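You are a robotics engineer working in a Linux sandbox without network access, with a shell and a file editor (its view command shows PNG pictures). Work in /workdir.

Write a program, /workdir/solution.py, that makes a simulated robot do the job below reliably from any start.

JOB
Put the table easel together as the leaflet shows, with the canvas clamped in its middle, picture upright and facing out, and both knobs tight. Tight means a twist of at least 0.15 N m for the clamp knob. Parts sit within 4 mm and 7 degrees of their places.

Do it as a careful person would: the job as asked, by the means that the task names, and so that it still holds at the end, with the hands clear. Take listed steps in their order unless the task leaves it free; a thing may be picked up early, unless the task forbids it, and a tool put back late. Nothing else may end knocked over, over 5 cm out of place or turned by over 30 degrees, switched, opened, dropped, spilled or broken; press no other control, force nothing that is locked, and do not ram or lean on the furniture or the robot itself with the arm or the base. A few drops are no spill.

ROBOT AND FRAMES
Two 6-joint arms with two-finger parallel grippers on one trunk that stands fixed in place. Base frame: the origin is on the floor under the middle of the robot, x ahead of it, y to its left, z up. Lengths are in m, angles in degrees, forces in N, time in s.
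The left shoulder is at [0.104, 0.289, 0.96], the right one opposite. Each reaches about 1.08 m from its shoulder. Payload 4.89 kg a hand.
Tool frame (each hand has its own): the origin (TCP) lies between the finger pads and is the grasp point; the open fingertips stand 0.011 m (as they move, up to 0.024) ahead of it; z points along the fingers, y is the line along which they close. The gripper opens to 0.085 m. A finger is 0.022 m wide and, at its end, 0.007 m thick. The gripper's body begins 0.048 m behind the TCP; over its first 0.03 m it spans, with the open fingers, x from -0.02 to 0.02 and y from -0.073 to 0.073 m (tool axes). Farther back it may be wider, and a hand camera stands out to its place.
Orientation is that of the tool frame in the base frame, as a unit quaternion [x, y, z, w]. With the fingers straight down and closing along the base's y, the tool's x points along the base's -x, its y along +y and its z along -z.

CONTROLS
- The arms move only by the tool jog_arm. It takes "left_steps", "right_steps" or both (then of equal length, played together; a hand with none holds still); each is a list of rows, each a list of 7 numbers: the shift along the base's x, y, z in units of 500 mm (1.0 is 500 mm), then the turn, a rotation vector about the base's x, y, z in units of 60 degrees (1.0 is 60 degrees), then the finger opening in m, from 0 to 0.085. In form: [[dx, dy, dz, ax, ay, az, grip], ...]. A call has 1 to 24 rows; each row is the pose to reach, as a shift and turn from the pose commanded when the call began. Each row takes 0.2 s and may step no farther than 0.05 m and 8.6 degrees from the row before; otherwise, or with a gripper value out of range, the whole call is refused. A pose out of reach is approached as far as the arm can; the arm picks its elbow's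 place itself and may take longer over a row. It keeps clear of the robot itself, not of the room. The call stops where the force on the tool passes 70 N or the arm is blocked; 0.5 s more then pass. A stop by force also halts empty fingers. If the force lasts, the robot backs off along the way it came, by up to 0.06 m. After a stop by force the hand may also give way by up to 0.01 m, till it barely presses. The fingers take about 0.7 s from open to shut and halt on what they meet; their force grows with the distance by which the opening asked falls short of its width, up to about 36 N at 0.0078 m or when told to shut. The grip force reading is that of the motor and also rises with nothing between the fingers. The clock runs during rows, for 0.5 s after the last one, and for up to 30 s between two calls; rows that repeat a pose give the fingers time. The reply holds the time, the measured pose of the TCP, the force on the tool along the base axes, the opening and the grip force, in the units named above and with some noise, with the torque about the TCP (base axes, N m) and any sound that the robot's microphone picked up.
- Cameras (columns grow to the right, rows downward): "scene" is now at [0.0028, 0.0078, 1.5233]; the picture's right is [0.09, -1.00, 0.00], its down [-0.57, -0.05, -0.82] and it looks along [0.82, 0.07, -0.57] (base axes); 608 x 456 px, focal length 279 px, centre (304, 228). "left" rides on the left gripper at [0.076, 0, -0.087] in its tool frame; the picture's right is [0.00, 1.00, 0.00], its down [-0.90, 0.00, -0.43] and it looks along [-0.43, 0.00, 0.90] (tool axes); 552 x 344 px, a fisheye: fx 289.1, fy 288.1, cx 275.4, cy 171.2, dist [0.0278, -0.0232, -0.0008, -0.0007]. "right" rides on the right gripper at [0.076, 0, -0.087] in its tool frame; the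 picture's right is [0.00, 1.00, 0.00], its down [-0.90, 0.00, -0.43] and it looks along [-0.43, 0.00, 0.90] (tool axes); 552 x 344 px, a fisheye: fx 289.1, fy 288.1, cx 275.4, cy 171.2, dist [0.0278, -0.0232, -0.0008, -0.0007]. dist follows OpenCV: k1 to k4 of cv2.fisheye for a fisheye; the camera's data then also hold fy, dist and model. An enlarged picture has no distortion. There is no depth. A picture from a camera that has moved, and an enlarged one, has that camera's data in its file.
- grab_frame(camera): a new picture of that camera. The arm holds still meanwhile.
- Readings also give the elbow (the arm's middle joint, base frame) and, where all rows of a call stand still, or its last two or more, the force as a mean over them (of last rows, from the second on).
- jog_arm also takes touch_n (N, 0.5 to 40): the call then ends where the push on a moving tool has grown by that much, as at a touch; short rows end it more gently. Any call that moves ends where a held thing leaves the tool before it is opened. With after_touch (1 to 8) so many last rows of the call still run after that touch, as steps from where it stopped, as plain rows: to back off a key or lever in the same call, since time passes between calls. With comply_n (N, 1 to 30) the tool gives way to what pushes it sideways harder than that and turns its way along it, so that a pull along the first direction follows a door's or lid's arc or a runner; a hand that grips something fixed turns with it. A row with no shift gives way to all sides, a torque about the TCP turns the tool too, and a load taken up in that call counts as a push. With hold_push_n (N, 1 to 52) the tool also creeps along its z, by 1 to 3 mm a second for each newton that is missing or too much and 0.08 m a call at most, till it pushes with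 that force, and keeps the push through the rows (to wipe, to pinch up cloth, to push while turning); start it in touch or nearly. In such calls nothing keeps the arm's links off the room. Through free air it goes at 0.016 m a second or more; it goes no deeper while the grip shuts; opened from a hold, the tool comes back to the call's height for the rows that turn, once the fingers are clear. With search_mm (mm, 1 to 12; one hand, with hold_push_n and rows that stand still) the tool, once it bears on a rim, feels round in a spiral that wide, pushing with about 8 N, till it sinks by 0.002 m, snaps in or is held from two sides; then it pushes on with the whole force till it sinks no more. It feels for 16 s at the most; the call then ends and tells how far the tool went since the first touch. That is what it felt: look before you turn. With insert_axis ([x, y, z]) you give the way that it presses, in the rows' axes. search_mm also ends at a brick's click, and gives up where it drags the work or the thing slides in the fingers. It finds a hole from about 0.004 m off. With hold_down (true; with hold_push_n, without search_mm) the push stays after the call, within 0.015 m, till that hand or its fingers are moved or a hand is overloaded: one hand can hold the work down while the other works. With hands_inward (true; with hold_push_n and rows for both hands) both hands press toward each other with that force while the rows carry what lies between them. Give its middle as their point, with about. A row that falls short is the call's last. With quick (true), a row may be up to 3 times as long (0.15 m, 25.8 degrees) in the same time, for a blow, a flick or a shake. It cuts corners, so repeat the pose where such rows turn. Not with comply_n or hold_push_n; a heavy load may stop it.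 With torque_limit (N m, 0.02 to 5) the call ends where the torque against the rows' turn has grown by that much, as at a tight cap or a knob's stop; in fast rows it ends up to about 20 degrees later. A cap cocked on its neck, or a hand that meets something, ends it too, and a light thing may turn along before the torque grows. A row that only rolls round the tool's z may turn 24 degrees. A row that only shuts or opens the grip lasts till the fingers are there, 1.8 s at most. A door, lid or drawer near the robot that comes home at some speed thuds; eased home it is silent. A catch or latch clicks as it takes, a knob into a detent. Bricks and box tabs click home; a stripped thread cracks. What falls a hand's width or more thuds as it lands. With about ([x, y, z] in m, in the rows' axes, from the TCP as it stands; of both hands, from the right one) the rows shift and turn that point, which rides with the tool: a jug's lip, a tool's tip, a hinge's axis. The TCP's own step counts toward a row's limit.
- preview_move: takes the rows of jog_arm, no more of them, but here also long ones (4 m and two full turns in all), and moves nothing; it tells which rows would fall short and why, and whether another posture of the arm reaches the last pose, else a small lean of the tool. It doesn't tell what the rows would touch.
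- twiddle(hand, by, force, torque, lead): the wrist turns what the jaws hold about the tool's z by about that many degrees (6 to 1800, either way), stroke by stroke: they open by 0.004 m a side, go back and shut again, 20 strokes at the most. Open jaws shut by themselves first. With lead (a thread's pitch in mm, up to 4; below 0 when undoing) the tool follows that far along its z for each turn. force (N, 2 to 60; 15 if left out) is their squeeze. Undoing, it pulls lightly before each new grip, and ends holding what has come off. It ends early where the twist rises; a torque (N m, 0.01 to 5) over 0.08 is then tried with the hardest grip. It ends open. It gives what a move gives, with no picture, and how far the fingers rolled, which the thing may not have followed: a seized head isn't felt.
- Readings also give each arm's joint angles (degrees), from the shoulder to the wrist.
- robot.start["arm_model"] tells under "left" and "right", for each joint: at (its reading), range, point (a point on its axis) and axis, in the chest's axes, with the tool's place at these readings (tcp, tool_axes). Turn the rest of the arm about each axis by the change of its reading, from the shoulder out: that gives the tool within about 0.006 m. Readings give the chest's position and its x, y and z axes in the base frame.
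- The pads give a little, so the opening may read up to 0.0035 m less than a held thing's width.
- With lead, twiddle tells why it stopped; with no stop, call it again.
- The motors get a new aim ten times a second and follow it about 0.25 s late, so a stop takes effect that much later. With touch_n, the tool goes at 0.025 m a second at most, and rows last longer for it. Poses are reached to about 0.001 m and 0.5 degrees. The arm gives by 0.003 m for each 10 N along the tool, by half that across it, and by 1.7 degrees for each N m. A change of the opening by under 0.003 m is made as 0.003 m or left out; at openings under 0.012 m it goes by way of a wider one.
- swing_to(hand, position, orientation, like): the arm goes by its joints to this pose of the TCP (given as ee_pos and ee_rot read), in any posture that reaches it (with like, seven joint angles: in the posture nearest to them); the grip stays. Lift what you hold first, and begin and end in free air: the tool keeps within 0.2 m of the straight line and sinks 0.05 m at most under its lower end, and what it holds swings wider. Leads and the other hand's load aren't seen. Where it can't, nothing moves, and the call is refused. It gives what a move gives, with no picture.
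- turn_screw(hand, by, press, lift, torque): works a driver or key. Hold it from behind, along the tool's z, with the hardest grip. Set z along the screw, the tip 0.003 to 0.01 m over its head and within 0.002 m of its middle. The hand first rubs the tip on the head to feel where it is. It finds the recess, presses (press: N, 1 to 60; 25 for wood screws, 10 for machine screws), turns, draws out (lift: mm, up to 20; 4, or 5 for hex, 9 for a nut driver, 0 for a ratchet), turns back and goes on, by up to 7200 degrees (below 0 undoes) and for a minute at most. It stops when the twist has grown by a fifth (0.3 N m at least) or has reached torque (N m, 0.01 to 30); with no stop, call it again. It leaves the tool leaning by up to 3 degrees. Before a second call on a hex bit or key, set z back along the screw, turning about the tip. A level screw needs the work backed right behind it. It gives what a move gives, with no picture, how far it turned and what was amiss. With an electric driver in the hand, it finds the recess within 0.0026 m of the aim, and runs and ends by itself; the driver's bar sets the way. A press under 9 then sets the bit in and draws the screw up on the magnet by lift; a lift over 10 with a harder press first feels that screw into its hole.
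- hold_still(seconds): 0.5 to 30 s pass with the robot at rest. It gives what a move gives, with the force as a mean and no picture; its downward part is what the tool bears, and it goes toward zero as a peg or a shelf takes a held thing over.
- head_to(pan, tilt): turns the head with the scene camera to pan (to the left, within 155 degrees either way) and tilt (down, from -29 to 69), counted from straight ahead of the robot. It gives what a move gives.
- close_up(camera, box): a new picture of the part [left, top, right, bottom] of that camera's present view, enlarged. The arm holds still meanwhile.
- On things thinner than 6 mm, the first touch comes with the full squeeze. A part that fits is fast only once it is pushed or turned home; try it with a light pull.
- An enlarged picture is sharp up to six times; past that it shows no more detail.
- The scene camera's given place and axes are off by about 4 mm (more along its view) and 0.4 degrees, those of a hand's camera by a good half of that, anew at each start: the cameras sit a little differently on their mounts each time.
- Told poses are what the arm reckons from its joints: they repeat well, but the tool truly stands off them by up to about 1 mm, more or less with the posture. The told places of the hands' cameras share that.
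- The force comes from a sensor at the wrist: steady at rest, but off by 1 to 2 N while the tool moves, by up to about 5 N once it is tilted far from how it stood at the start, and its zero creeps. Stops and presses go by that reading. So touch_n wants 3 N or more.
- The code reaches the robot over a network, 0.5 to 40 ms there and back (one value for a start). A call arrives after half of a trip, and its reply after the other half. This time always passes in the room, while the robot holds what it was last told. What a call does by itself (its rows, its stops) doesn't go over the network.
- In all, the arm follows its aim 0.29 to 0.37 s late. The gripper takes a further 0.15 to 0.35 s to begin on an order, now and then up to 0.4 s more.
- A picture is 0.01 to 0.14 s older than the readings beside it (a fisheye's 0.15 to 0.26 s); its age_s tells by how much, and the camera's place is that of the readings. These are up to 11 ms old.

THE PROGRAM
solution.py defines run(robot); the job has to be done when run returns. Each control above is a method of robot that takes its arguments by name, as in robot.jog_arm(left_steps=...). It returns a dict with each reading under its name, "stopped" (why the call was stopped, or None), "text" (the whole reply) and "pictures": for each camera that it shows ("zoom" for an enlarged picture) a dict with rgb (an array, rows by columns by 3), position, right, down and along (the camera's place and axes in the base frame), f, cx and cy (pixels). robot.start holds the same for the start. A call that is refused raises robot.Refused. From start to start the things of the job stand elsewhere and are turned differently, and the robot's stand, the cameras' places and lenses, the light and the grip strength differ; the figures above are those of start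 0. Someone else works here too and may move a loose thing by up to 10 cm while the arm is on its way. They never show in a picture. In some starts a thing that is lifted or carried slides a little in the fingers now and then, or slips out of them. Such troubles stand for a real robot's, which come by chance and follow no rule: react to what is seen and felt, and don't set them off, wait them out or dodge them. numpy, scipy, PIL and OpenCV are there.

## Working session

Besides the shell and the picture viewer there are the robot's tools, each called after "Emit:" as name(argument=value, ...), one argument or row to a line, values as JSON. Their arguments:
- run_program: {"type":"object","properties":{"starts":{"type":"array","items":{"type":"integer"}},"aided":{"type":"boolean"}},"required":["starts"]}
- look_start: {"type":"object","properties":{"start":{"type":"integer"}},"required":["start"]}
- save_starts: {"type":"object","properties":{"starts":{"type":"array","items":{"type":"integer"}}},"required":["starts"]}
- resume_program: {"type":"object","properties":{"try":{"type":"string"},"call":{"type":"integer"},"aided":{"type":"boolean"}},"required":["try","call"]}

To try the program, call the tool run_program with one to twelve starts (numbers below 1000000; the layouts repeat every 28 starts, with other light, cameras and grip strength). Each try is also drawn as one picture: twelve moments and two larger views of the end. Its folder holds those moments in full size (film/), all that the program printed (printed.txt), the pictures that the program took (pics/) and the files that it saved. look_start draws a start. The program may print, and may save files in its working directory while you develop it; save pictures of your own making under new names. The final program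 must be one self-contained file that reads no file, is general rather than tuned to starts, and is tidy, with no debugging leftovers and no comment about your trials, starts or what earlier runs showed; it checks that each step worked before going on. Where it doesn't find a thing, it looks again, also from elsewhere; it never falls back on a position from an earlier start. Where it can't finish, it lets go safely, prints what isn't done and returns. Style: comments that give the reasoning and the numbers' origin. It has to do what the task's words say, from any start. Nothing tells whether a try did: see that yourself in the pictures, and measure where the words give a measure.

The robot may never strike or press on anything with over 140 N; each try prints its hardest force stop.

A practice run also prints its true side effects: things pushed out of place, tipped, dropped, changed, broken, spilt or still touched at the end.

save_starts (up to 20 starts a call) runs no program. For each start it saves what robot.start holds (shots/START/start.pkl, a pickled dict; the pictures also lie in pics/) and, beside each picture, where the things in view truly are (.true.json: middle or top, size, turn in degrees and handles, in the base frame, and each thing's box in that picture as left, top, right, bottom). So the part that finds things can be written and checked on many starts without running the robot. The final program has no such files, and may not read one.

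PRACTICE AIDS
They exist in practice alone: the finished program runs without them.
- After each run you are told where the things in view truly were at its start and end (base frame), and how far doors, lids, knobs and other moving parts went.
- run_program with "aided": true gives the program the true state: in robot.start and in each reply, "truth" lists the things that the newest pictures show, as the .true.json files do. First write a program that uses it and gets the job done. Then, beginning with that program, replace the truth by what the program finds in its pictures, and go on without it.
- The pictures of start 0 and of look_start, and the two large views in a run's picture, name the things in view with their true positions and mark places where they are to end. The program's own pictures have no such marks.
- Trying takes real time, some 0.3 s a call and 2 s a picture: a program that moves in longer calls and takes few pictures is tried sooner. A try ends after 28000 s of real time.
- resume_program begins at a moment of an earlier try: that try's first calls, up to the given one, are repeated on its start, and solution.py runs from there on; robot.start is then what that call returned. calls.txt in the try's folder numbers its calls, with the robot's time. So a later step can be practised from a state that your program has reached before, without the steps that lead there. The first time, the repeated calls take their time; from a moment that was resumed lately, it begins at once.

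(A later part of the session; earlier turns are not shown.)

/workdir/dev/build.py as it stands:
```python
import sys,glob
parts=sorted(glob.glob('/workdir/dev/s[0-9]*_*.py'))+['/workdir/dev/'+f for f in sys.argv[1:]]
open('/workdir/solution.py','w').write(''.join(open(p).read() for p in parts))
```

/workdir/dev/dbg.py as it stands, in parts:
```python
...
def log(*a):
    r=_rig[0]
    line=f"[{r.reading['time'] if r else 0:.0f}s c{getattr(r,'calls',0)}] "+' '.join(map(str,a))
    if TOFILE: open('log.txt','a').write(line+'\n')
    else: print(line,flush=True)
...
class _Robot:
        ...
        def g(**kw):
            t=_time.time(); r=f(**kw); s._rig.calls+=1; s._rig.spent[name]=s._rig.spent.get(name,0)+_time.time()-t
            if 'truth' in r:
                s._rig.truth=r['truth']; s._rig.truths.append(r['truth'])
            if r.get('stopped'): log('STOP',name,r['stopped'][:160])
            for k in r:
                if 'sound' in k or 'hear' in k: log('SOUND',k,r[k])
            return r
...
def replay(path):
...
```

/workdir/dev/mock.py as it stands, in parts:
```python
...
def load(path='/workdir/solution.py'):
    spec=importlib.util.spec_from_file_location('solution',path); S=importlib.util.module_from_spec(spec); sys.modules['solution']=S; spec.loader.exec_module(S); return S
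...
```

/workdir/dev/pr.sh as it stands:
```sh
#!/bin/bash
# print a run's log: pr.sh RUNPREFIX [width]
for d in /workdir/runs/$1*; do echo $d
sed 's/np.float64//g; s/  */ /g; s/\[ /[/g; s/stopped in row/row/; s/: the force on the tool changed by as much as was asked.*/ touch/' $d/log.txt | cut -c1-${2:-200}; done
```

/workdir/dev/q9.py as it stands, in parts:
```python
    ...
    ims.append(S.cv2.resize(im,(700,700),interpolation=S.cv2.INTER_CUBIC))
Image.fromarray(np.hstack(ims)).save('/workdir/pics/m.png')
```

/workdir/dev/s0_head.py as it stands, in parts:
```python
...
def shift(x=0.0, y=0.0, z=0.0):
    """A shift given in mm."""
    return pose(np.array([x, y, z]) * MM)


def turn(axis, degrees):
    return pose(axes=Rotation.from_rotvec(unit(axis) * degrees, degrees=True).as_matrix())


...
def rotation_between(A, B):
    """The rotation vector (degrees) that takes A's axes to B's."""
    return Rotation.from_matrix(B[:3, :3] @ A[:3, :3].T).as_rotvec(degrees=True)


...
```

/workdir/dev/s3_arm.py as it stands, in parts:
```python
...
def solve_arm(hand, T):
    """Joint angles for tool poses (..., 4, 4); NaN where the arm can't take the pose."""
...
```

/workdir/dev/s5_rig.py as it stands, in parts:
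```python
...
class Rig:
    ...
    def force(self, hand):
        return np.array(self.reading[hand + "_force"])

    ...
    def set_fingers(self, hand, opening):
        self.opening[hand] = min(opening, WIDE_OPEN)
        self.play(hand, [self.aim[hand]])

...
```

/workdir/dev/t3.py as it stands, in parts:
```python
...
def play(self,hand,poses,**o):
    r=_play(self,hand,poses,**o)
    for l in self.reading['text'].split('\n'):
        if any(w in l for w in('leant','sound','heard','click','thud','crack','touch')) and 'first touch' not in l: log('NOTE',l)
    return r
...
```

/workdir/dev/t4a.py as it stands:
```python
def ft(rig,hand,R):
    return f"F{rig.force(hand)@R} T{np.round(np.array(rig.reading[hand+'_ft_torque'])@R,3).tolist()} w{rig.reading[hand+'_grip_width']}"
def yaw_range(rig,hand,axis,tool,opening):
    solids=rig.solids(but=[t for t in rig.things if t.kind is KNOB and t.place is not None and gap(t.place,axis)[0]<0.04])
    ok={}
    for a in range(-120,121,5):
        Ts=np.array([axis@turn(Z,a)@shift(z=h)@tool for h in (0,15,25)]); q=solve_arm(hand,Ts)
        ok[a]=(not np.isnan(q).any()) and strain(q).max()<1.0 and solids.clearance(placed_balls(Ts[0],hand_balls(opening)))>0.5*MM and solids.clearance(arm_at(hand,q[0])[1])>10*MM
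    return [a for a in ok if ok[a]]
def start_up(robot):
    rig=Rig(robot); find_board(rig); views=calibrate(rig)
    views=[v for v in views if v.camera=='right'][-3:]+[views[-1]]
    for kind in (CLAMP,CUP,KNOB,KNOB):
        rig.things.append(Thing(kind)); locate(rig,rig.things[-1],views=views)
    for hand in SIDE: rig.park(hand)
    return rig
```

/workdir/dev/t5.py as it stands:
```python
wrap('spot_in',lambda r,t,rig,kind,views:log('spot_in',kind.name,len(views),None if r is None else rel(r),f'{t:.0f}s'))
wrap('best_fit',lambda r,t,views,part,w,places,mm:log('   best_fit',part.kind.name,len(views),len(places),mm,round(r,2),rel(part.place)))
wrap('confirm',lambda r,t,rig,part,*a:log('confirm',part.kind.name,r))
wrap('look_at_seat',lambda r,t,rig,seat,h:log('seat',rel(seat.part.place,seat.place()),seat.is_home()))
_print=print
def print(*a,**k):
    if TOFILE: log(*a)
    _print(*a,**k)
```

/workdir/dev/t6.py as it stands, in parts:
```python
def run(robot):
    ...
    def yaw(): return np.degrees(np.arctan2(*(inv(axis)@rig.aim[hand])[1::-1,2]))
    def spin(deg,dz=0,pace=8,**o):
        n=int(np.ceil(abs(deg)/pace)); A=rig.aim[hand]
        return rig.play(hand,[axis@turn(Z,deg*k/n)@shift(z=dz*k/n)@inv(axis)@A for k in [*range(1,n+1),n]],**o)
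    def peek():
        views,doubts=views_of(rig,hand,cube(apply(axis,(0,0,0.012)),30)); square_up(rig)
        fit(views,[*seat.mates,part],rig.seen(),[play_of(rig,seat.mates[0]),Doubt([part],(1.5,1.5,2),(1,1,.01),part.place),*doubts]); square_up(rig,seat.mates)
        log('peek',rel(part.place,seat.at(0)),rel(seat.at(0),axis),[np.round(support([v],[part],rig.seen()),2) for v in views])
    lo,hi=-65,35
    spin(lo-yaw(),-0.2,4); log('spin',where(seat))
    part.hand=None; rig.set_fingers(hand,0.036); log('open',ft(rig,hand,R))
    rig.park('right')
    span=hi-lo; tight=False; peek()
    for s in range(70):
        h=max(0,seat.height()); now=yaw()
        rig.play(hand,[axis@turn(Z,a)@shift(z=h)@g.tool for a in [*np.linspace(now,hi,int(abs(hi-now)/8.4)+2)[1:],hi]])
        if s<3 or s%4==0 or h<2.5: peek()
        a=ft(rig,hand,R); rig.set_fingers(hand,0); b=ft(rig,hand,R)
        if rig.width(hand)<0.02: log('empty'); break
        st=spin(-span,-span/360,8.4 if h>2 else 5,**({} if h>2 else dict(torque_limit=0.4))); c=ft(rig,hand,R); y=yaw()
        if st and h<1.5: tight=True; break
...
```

Emit:
resume_program(
  try="017_start0",
  call=209,
)

```text
start 0: the program ran to its end; ended at 785 s after 194 calls; force stops 0; side effects: none; picture: runs/019_start0/film.png
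truly, at the start (base frame, m): easel upright middle [0.785, 0.406, 0.757], turned -90.0 degrees; ledge peg middle [0.665, 0.251, 0.768], turned -90.0 degrees; easel upright middle [0.785, 0.346, 0.757], turned -90.0 degrees; ledge peg middle [0.665, 0.151, 0.768], turned -90.0 degrees; easel ledge middle [0.755, 0.477, 0.753], turned 0.0 degrees; painted canvas middle [0.895, -0.079, 0.807], turned -90.0 degrees; canvas clamp middle [0.754, -0.134, 0.753], turned -106.0 degrees; easel top rail middle [0.755, 0.566, 0.748], turned 0.0 degrees; rinsing cup middle [0.737, 0.008, 0.763], turned -155.0 degrees; clamp knob middle [0.637, -0.103, 0.75], turned 14.0 degrees; manikin hand middle [0.755, -0.284, 0.764], turned -90.0 degrees
truly, at the end (base frame, m): easel upright middle [0.855, 0.257, 0.916], turned -89.0 degrees; ledge peg middle [0.665, 0.251, 0.768], turned -90.0 degrees; easel upright middle [0.857, 0.147, 0.916], turned -89.0 degrees; ledge peg middle [0.665, 0.151, 0.768], turned -90.0 degrees; easel ledge middle [0.755, 0.477, 0.753], turned 0.0 degrees; painted canvas middle [0.895, -0.079, 0.807], turned -90.0 degrees; canvas clamp middle [0.754, -0.134, 0.753], turned -106.0 degrees; easel top rail middle [0.881, 0.202, 1.044], turned -89.0 degrees; rinsing cup middle [0.737, 0.008, 0.763], turned -155.0 degrees; clamp knob middle [0.883, 0.146, 1.058], turned 102.0 degrees; easel base middle [0.82, 0.202, 0.776], turned -89.0 degrees; easel parts board middle [0.785, 0.201, 0.75], turned -90.0 degrees; easel leaflet middle [1.052, 0.421, 0.863], turned -90.0 degrees; manikin waist middle [0.673, -0.379, 0.751], turned -90.0 degrees; manikin upper arm middle [0.755, -0.414, 0.776], turned -90.0 degrees; manikin upper arm middle [0.755, -0.644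, 0.776], turned -90.0 degrees
```

```bash
cd /workdir/dev; ./pr.sh 019_start0 200 | grep -v "carry\|see_held"
```

```text
/workdir/runs/019_start0
[501s c219] joint [-0.9 -0.45 20.08] r[-0.34 -0.16 -0.81] F[-2.02 -2.27 -0.26] T[-0. -0.04 0.36] ['[-0.01 -55. -40.38] r[-0.23 0.11 0.86]']
[504s c224] joint [-0.77 0.3 17.19] r[-0.16 -0.07 0.23] F[-1.43 -1.38 -0.06] T[-0.02 0.01 0.23] ['[-0.25 -55.06 -39.84] r[-0.27 0.33 0.74]']
[508s c227] STOP jog_arm row 24 (left hand) touch
[513s c227] slide [0.02 -0.2 6.48] r[-0.05 0.24 -0. ] F[-1.13 -2.69 1.01] T[-0.06 -0.01 0.35]
[513s c230] joint [-0.2 -0.13 6.85] r[0.19 0.07 0.08] F[-1.13 -2.69 1.01] T[-0.06 -0.01 0.35] ['[-0.08 -54.81 -40.08] r[-0.24 0.23 0.66]']
[518s c231] spin [-0.84 0.46 6.91] r[0.1 0.12 -54.99] F[-2.42 -1.87 -0.23] T[-0.27 -0.03 0.33]
[519s c232] open F[-2.13 -1.8 -0.58] T[-0.079, -0.06, 0.331] w0.0364
[524s c236] peek [-0.26 0.97 6.71] r[0.08 0.08 -54.75] [0.4 -0.86 0.08] r[0.15 0.09 -0.25] [array([0.85, 11. ]), array([0.9, 105. ]), array([0., 0.])]
[528s c240] peek [-0.64 -0.63 6.45] r[0.44 0.22 -55.13] [1.16 -0.08 0.17] r[-0.01 0.24 0.14] [array([0.94, 4. ]), array([0.92, 181. ]), array([0., 0.])]
[535s c243] stroke 0 F[-0.19 -0.2 0.48] T[-0.076, 0.1, 0.027] w0.0364 | F[0.08 -0.3 0.72] T[-0.071, 0.12, 0.058] w0.0281 | F[-2.18 -2.2 -0.89] T[-0.102, -0.04, 0.348] w0.0281 | F[-1.75 -2. -1.02] T[-0
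[538s c247] peek [-0.69 -0.61 6.16] r[0.46 0.19 -55.18] [1.43 -1.06 0.3 ] r[0.19 0.29 0.18] [array([0.94, 2. ]), array([0.91, 181. ]), array([0., 0.])]
[544s c250] stroke 1 F[-0.16 -0.5 0.89] T[-0.081, 0.12, 0.057] w0.0364 | F[-0.22 -0.1 0.67] T[-0.063, 0.07, 0.009] w0.0272 | F[-2.56 -2.3 -0.45] T[-0.074, 0.11, 0.363] w0.0272 | F[-2.07 -2.5 -0.36] T[
[548s c254] peek [-0.54 -0.3 6.1 ] r[0.49 -0.49 -55.2 ] [1.12 0.02 0.19] r[-0.03 0.23 0.21] [array([0.94, 4. ]), array([0.92, 177. ]), array([0., 0.])]
[554s c257] stroke 2 F[-1.69 -2.6 -0.8 ] T[-0.115, -0.09, 0.366] w0.0259 | F[-1.3 -2.2 -0.12] T[0.002, -0.04, 0.275] w0.036
[564s c261] stroke 3 F[-2.43 -2.5 -0.63] T[-0.133, 0.03, 0.352] w0.0272 | F[-1.72 -2.5 -0.6 ] T[-0.055, -0.07, 0.315] w0.036
[567s c265] peek [-0.84 -0.77 5.22] r[0.38 0.43 -55.1 ] [1.15 -0.98 0.01] r[0.17 0.23 0.11] [array([0.57, 6. ]), array([0.91, 170. ]), array([0., 0.])]
[573s c268] stroke 4 F[-2.7 -2.1 -0.78] T[-0.248, 0.05, 0.373] w0.0275 | F[-1.9 -2.2 -0.74] T[-0.112, -0.1, 0.346] w0.0364
[583s c272] stroke 5 F[-2.26 -1.8 -0.4 ] T[-0.095, -0.05, 0.369] w0.0275 | F[-2.03 -1.6 -0.56] T[-0.08, -0.09, 0.341] w0.0364
[592s c276] stroke 6 F[-1.8 -2.1 -0.72] T[-0.162, -0.04, 0.286] w0.0268 | F[-1.51 -2. -0.67] T[-0.088, -0.09, 0.269] w0.0356
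[601s c280] stroke 7 F[-2.15 -2.2 -0.48] T[-0.084, -0.03, 0.361] w0.0259 | F[-1.84 -1.9 -0.52] T[-0.067, -0.06, 0.323] w0.036
[604s c284] peek [-0.59 -0.41 4.37] r[0.45 -0.07 -55.26] [0.96 -1.07 0.06] r[0.2 0.2 0.27] [array([0.61, 7. ]), array([0.9, 160. ]), array([0., 0.])]
[611s c287] stroke 8 F[-1.74 -2.1 0.1 ] T[-0.047, -0.05, 0.327] w0.0272 | F[-1.94 -1.8 0.07] T[-0.024, -0.04, 0.311] w0.036
[620s c291] stroke 9 F[-2.1 -2. -0.77] T[-0.126, 0.01, 0.313] w0.0281 | F[-2.26 -1.7 -0.4 ] T[-0.062, -0.06, 0.355] w0.0367
[629s c295] stroke 10 F[-2.38 -2.1 -0.31] T[-0.087, 0.0, 0.381] w0.0275 | F[-2.09 -1.7 -0.26] T[-0.049, -0.06, 0.337] w0.0364
[638s c299] stroke 11 F[-2.13 -2. -0.58] T[-0.144, 0.0, 0.3] w0.0259 | F[-1.28 -1.8 -0.22] T[-0.012, -0.04, 0.242] w0.036
[642s c303] peek [-0.93 -0.72 3. ] r[0.55 -0.01 -55.25] [1.25 -0.89 0.11] r[0.16 0.26 0.25] [array([0.74, 7. ]), array([0.89, 144. ]), array([0., 0.])]
[648s c306] stroke 12 F[-1.73 -2.2 0. ] T[-0.116, 0.0, 0.315] w0.0268 | F[-1.54 -1.9 -0.47] T[-0.049, -0.05, 0.276] w0.0356
[658s c310] stroke 13 F[-2.11 -2.3 -0.67] T[-0.088, 0.07, 0.33] w0.0275 | F[-1.42 -2.4 -0.55] T[-0.062, -0.05, 0.294] w0.0364
[666s c314] stroke 14 F[-2.51 -2.1 -0.14] T[-0.077, 0.09, 0.321] w0.0275 | F[-1.79 -2. -0.21] T[-0.034, -0.05, 0.309] w0.0364
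[676s c318] stroke 15 F[-2.05 -2.1 -0.46] T[-0.032, 0.09, 0.299] w0.0272 | F[-1.61 -2.1 -0.08] T[-0.013, -0.03, 0.302] w0.036
[679s c322] peek [-0.73 -0.7 1.95] r[0.34 0.57 -55.12] [1.2 -0.56 0.04] r[0.08 0.24 0.13] [array([0.9, 9. ]), array([0.92, 134. ]), array([0.98, 1. ])]
[685s c325] stroke 16 F[-2.02 -1.9 -0.05] T[0.013, 0.07, 0.327] w0.0259 | F[-1.74 -1.6 -0.51] T[-0.072, -0.07, 0.292] w0.036
[689s c329] peek [-0.58 -0.48 1.83] r[0.37 0.31 -55.07] [0.83 -0.85 -0. ] r[0.15 0.17 0.08] [array([0.78, 7. ]), array([0.93, 132. ]), array([0., 0.])]
[691s c331] STOP jog_arm row 12 (left hand): the torque grew by the amount asked; the commanded pose is now the measured one
[697s c332] stroke 17 F[-1.59 -2.2 0.94] T[-0.098, 0.16, 0.267] w0.0272 | F[-0.92 -2.2 0.04] T[0.005, 0.01, 0.316] w0.036
[699s c336] peek [-0.61 -0.68 1.59] r[0.28 0.56 -55.1 ] [1.06 -0.49 0.13] r[0.07 0.22 0.11] [array([0.93, 9. ]), array([0.91, 130. ]), array([0., 0.])]
[701s c338] STOP jog_arm row 11 (left hand): the torque grew by the amount asked; the commanded pose is now the measured one
[706s c339] stroke 18 F[-1.11 -2.4 -0.6 ] T[-0.08, -0.03, 0.341] w0.0275 | F[-1.3 -2.4 -0.12] T[-0.003, -0.01, 0.365] w0.0364
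[708s c343] peek [-0.65 -0.4 1.5 ] r[0.07 -0.21 -55.2 ] [1.03 -0.16 0.07] r[-0. 0.21 0.21] [array([0.89, 10. ]), array([0.89, 129. ]), array([0., 0.])]
[710s c345] STOP jog_arm row 12 (left hand): the torque grew by the amount asked; the commanded pose is now the measured one
[715s c346] stroke 19 F[-1.85 -2.5 -0.42] T[-0.131, -0.03, 0.282] w0.0275 | F[-0.89 -2.2 -0.15] T[-0.003, -0.02, 0.304] w0.0364
[717s c350] peek [-0.46 -0.6 1.45] r[0.31 0.41 -55.03] [1.28 -0.18 0.19] r[0.01 0.27 0.04] [array([0.94, 10. ]), array([0.89, 128. ]), array([0.7, 1. ])]
[719s c352] STOP jog_arm row 12 (left hand): the torque grew by the amount asked; the commanded pose is now the measured one
[725s c353] stroke 20 F[-1.71 -2.9 -0.09] T[-0.1, 0.03, 0.338] w0.0275 | F[-1.07 -2.2 -0.29] T[-0.02, -0.04, 0.342] w0.0364
[727s c357] peek [0.21 -0.07 1.65] r[0.25 0.66 -55.03] [1.15 -1.52 0.2 ] r[0.29 0.23 0.04] [array([0.99, 8. ]), array([0.88, 128. ]), array([0., 0.])]
[730s c359] STOP jog_arm row 13 (left hand): the torque grew by the amount asked; the commanded pose is now the measured one
[735s c360] tight 0 F[-1.28 -2.3 -0.22] T[-0.017, -0.009, 0.383] w0.0281 -20.5
[738s c362] tight 1 F[-1.52 -2. -0.57] T[-0.017, -0.059, 0.383] w0.0281 -23.5
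[740s c364] tight 2 F[-1.72 -2. -0.6 ] T[0.08, -0.059, 0.41] w0.0281 -26.5
[743s c366] tight 3 F[-1.45 -2.2 -0.96] T[-0.026, -0.09, 0.381] w0.0281 -29.5
[745s c368] tight 4 F[-1.66 -2.8 -0.39] T[-0.072, -0.079, 0.465] w0.0281 -32.5
[748s c370] tight 5 F[-1.87 -2.4 -0.33] T[-0.025, -0.059, 0.432] w0.0281 -35.5
[750s c372] tight 6 F[-1.84 -2.7 -0.52] T[-0.091, -0.029, 0.461] w0.0281 -38.5
[752s c374] tight 7 F[-1.84 -2.1 -0.52] T[0.045, -0.049, 0.435] w0.0281 -41.5
[755s c376] tight 8 F[-1.93 -2.7 -0.54] T[-0.075, -0.079, 0.484] w0.0281 -44.5
[758s c378] tight 9 F[-1.9 -2.7 -0.74] T[-0.186, -0.089, 0.424] w0.0281 -47.5
[760s c380] tight 10 F[-2.26 -1.8 -0.4 ] T[0.052, -0.059, 0.456] w0.0281 -50.5
[762s c382] tight 11 F[-1.33 -2.4 -0.53] T[-0.079, -0.04, 0.331] w0.0281 -53.5
[765s c384] tight 12 F[-1.74 -2.1 0.1 ] T[0.103, 0.011, 0.394] w0.0281 -56.5
[767s c386] tight 13 F[-1.59 -1.5 -0.79] T[-0.026, -0.07, 0.32] w0.0281 -59.5
[770s c388] tight 14 F[-1.49 -1.5 -0.77] T[-0.124, -0.09, 0.303] w0.0281 -62.5
[772s c390] tight 15 F[-1.19 -2.4 -0.71] T[-0.162, -0.07, 0.286] w0.0281 -65.5
[775s c392] tight 16 F[-1.62 -1.9 -0.59] T[-0.115, -0.07, 0.305] w0.0281 -68.5
[777s c394] tight 17 F[-1.87 -1.8 -0.33] T[-0.134, -0.03, 0.301] w0.0281 -71.5
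[780s c396] tight 18 F[-1.2 -1.9 -0.11] T[-0.065, -0.05, 0.253] w0.0281 -74.5
[782s c398] tight 19 F[-1.19 -1.9 -0.72] T[-0.181, -0.06, 0.222] w0.0281 -77.5
[785s c400] open F[-1.27 -1.4 -0.83] T[-0.105, -0.05, 0.195] w0.0364
[785s c403] peek [0.2 0.48 1.4 ] r[0.66 0.17 -55.18] [0.42 -1.99 0.15] r[0.39 0.09 0.18] [array([0.92, 25. ]), array([0.91, 42. ]), array([0.95, 11. ])]
[785s c403] {'hold_still': 51.373955488204956, 'jog_arm': 627.6108465194702, 'close_up': 70.37911868095398} 764.9501016139984 16.242756467
```

```bash
cd /workdir/dev; python3 - <<'EOF'
s=open('t6.py').read()
i=s.index("    span=hi-lo; tight")
s=s[:i]+'''    span=hi-lo; h=6.55; base=None; after=0
    def rows(poses):
        A=rig.aim[hand]; return [[*((T-A)[:3,3]/0.5).tolist(),*(rotation_between(A,T)/60).tolist(),0.036] for T in poses]
    for s in range(40):
        now=yaw()
        rig.play(hand,[axis@turn(Z,a)@shift(z=max(h,0))@g.tool for a in [*np.linspace(now,hi,int(abs(hi-now)/8.4)+2)[1:],hi]])
        if s==0:
            for roll in (0,):
                P=[axis@turn(Z,a)@shift(z=25)@g.tool for a in range(35,76,4)]
                r=robot.preview_move(left_steps=rows(P)); log({k:v for k,v in r.items() if k!='pictures'}); log([solve_arm(hand,T).round(0).tolist() for T in P])
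        part.place=axis@shift(z=max(h,0))
        if h<1.2: peek()
        rig.set_fingers(hand,0)
        if h>1.0: spin(-span,-span/360,8.4)
        else:
            out=[]; oth=[]
            for k in range(20):
                spin(-5,-5/360 if h>0 else 0,5); out.append((np.array(rig.reading[hand+'_ft_torque'])@R)[2]); oth.append((rig.force(hand)@R)[2])
            out=np.array(out); base=out if base is None else base
            log('stepped',round(h,2),(out-base).round(2).tolist(),'Fz',np.round(oth[::4],1).tolist(),rig.reading['left_grasp_force'])
            if (out-base).max()>0.25: after+=1
        h-=span/360; c=ft(rig,hand,R)
        rig.set_fingers(hand,0.036)
        if h<1: log(c,'|',ft(rig,hand,R))
        if after==3: break
    peek()
    log(rig.spent,_time.time()-t,_time.process_time())
'''
open('t6.py','w').write(s)
EOF
python3 build.py dbg.py t3.py t5.py t4a.py t6.py
```

```text
(no output)
```

Emit:
resume_program(
  try="017_start0",
  call=209,
)

```text
start 0: the program ran to its end; ended at 819 s after 212 calls; force stops 0; side effects: none; picture: runs/020_start0/film.png
truly, at the start (base frame, m): easel upright middle [0.785, 0.406, 0.757], turned -90.0 degrees; ledge peg middle [0.665, 0.251, 0.768], turned -90.0 degrees; easel upright middle [0.785, 0.346, 0.757], turned -90.0 degrees; ledge peg middle [0.665, 0.151, 0.768], turned -90.0 degrees; easel ledge middle [0.755, 0.477, 0.753], turned 0.0 degrees; painted canvas middle [0.895, -0.079, 0.807], turned -90.0 degrees; canvas clamp middle [0.754, -0.134, 0.753], turned -106.0 degrees; easel top rail middle [0.755, 0.566, 0.748], turned 0.0 degrees; rinsing cup middle [0.737, 0.008, 0.763], turned -155.0 degrees; clamp knob middle [0.637, -0.103, 0.75], turned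 14.0 degrees; manikin hand middle [0.755, -0.284, 0.764], turned -90.0 degrees
truly, at the end (base frame, m): easel upright middle [0.857, 0.256, 0.916], turned -91.0 degrees; ledge peg middle [0.665, 0.251, 0.768], turned -90.0 degrees; easel upright middle [0.855, 0.147, 0.916], turned -91.0 degrees; ledge peg middle [0.665, 0.151, 0.768], turned -90.0 degrees; easel ledge middle [0.755, 0.477, 0.753], turned 0.0 degrees; painted canvas middle [0.895, -0.079, 0.807], turned -90.0 degrees; canvas clamp middle [0.754, -0.134, 0.753], turned -106.0 degrees; easel top rail middle [0.881, 0.2, 1.044], turned -91.0 degrees; rinsing cup middle [0.737, 0.008, 0.763], turned -155.0 degrees; clamp knob middle [0.882, 0.146, 1.058], turned -74.0 degrees; easel base middle [0.82, 0.202, 0.776], turned -91.0 degrees; easel parts board middle [0.785, 0.201, 0.75], turned -90.0 degrees; easel leaflet middle [1.052, 0.421, 0.863], turned -90.0 degrees; manikin waist middle [0.673, -0.379, 0.751], turned -90.0 degrees; manikin upper arm middle [0.755, -0.414, 0.776], turned -90.0 degrees; manikin upper arm middle [0.755, -0.644, 0.776], turned -90.0 degrees
```

```bash
cd /workdir/dev; ./pr.sh 020_start0 1500 | grep -v "carry\|see_held"
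```

```text
/workdir/runs/020_start0
[501s c219] joint [-2.36 -0.01 19.97] r[-0.48 -0.19 -0.63] F[-1.66 -1.88 -0.51] T[-0.04 -0.08 0.29] ['[-0.15 -55. -39.94] r[-0.24 0.33 0.77]']
[504s c224] joint [0.04 0.46 18.84] r[0.53 0.06 -0.1 ] F[-1.78 -1.57 -0.42] T[-0.01 -0.05 0.26] ['[0.09 -55.04 -40.29] r[-0.28 0.19 0.92]']
[508s c227] STOP jog_arm row 23 (left hand) touch
[513s c227] slide [0.02 -0.3 7.21] r[-0.05 -0.05 -0.19] F[-1.25 -2.18 1.1 ] T[-0.09 0.04 0.29]
[513s c230] joint [-0.08 -0.07 6.86] r[0.03 0.11 0. ] F[-1.24 -2.19 1.1 ] T[-0.09 0.04 0.29] ['[-0.06 -54.83 -40. ] r[-0.19 0.26 0.72]']
[518s c231] spin [-0.42 -0.05 7.11] r[-0.1 0.18 -55.09] F[-1.84 -1.88 0.48] T[-0.07 0.05 0.27]
[518s c232] open F[-1.56 -2.2 -0.37] T[-0.042, -0.04, 0.297] w0.0364
[527s c234] {'stopped': None, 'text': "left hand would fall short: row 6, 7, 8, 9, 10, 11 (row 6: the arm would meet the robot's body; short by 0.002 m and 6.0 degrees; no clear posture reaches the last pose from here; it does with the tool turned by [-6.0, -4.0, -29.0] degrees about the base axes)", 'left hand would fall short': "row 6, 7, 8, 9, 10, 11 (row 6: the arm would meet the robot's body; short by 0.002 m and 6.0 degrees; no clear posture reaches the last pose from here; it does with the tool turned by [-6.0, -4.0, -29.0] degrees about the base axes)"}
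[527s c234] [[24.0, 51.0, 61.0, 171.0, 147.0, 20.0], [24.0, 53.0, 57.0, 166.0, 151.0, 24.0], [25.0, 55.0, 54.0, 160.0, 155.0, 29.0], [25.0, 56.0, 50.0, 152.0, 159.0, 35.0], [26.0, 57.0, 47.0, 141.0, 162.0, 43.0], [26.0, 58.0, 43.0, 128.0, 165.0, 54.0], [nan, nan, nan, nan, nan, nan], [nan, nan, nan, nan, nan, nan], [nan, nan, nan, nan, nan, nan], [nan, nan, nan, nan, nan, nan], [nan, nan, nan, nan, nan, nan]]
[705s c313] F[-2.33 -2.1 -0.61] T[-0.15, 0.15, 0.217] w0.0275 | F[-1.31 -1.8 -0.63] T[-0.101, -0.07, 0.226] w0.0364
[709s c317] peek [-0.61 -0.47 0.98] r[0.12 -0.31 0.05] [1.04 -0.16 0.07] r[0.02 0.22 -0.05] [array([0.94, 11. ]), array([0.91, 120. ]), array([0., 0.])]
[732s c338] stepped 0.99 [0.0, 0.0, 0.0, 0.0, 0.0, 0.0, 0.0, 0.0, 0.0, 0.0, 0.0, 0.0, 0.0, 0.0, 0.0, 0.0, 0.0, 0.0, 0.0, 0.0] Fz [-0.1, 0.2, 0.0, -0.3, -0.2] 36.1
[733s c339] F[-2.35 -2.8 -0.51] T[-0.163, 0.03, 0.347] w0.0259 | F[-1.75 -2.3 -1.02] T[-0.108, -0.11, 0.326] w0.036
[736s c343] peek [-0.89 -0.7 0.44] r[0.26 0.12 0.1 ] [1. 0.47 0.08] r[-0.12 0.21 -0.1 ] [array([0.89, 11. ]), array([0.91, 111. ]), array([0., 0.])]
[760s c364] stepped 0.72 [0.02, 0.01, 0.03, 0.07, 0.12, 0.09, 0.13, 0.15, 0.34, 0.27, 0.33, 0.52, 0.45, 0.57, 0.54, 0.6, 0.5, 0.35, 0.33, 0.2] Fz [0.3, 0.0, -0.8, -0.2, 1.0] 35.9
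[762s c365] F[-3.22 -4.8 2.18] T[-0.117, -0.009, 0.548] w0.0275 | F[-1.52 -1.8 -0.57] T[-0.075, -0.06, 0.251] w0.0364
[765s c369] peek [-0.61 -0.66 0.07] r[0.6 0.3 0.09] [0.64 0.17 0.14] r[-0.05 0.16 -0.09] [array([0.99, 10. ]), array([0.93, 110. ]), array([0., 0.])]
[788s c390] stepped 0.44 [0.4, 0.29, 0.2, 0.19, -0.02, 0.27, 0.65, 0.48, 0.6, 0.49, 0.34, 0.37, 0.22, 0.18, 0.0, 0.3, 0.57, 0.54, 0.41, 0.34] Fz [0.0, -0.5, 0.4, 2.6, 1.4] 35.5
[790s c391] F[-3. -5.4 3.24] T[-0.161, -0.059, 0.683] w0.0275 | F[-1.29 -2.2 -0.73] T[-0.099, -0.07, 0.277] w0.0364
[793s c395] peek [-0.77 -0.76 -0.01] r[0.36 0.17 1.06] [0.37 -0.3 0.16] r[0.06 0.11 -1.06] [array([0.98, 11. ]), array([0.92, 111. ]), array([0., 0.])]
[817s c416] stepped 0.16 [0.62, 0.45, 0.38, 0.3, 0.2, 0.16, -0.04, 0.36, 0.67, 0.58, 0.49, 0.38, 0.31, 0.32, 0.1, 0.06, 0.25, 0.58, 0.57, 0.5] Fz [0.1, -0.1, 1.4, 2.6, 2.5] 35.9
[819s c417] F[-3.69 -6. 4.23] T[-0.108, 0.031, 0.844] w0.0272 | F[-1.64 -1.9 -0.49] T[-0.054, -0.06, 0.305] w0.036
[819s c420] peek [-0.47 0.78 0.32] r[-0.15 -0.42 1.68] [-0.48 -2.15 0.22] r[0.43 -0.07 -1.68] [array([0.88, 22. ]), array([0.88, 73. ]), array([0.92, 5. ])]
[819s c420] {'hold_still': 2.089914560317993, 'jog_arm': 693.7268445491791, 'close_up': 35.375415086746216} 741.11700963974 9.363645601
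```

```bash
cd /workdir/runs; ls 017_start*/r0*cup.pkl; python3 - <<'EOF'
import sys; sys.path.insert(0,'/workdir/dev')
from mock import *
import glob,cv2
from PIL import Image
S=load(); S.SAVE=False
ims=[]
for p in sorted(glob.glob('/workdir/runs/017_start*/r0*cup.pkl')):
    rig,views,idx=S.replay(p)
    if len(views)!=2: continue
    for v in views: ims.append(cv2.resize(v.rgb.astype(np.uint8),(440,440)))
    print(p,[v.rgb.shape for v in views])
Image.fromarray(np.vstack([np.hstack(ims[0::2]),np.hstack(ims[1::2])])).save('/workdir/pics/m.png')
EOF
```

```text
017_start0/r016_cup.pkl
017_start1/r016_cup.pkl
017_start15/r016_cup.pkl
/workdir/runs/017_start0/r016_cup.pkl [(552, 552, 3), (552, 552, 3)]
/workdir/runs/017_start1/r016_cup.pkl [(552, 552, 3), (552, 552, 3)]
/workdir/runs/017_start15/r016_cup.pkl [(552, 552, 3), (552, 552, 3)]
```

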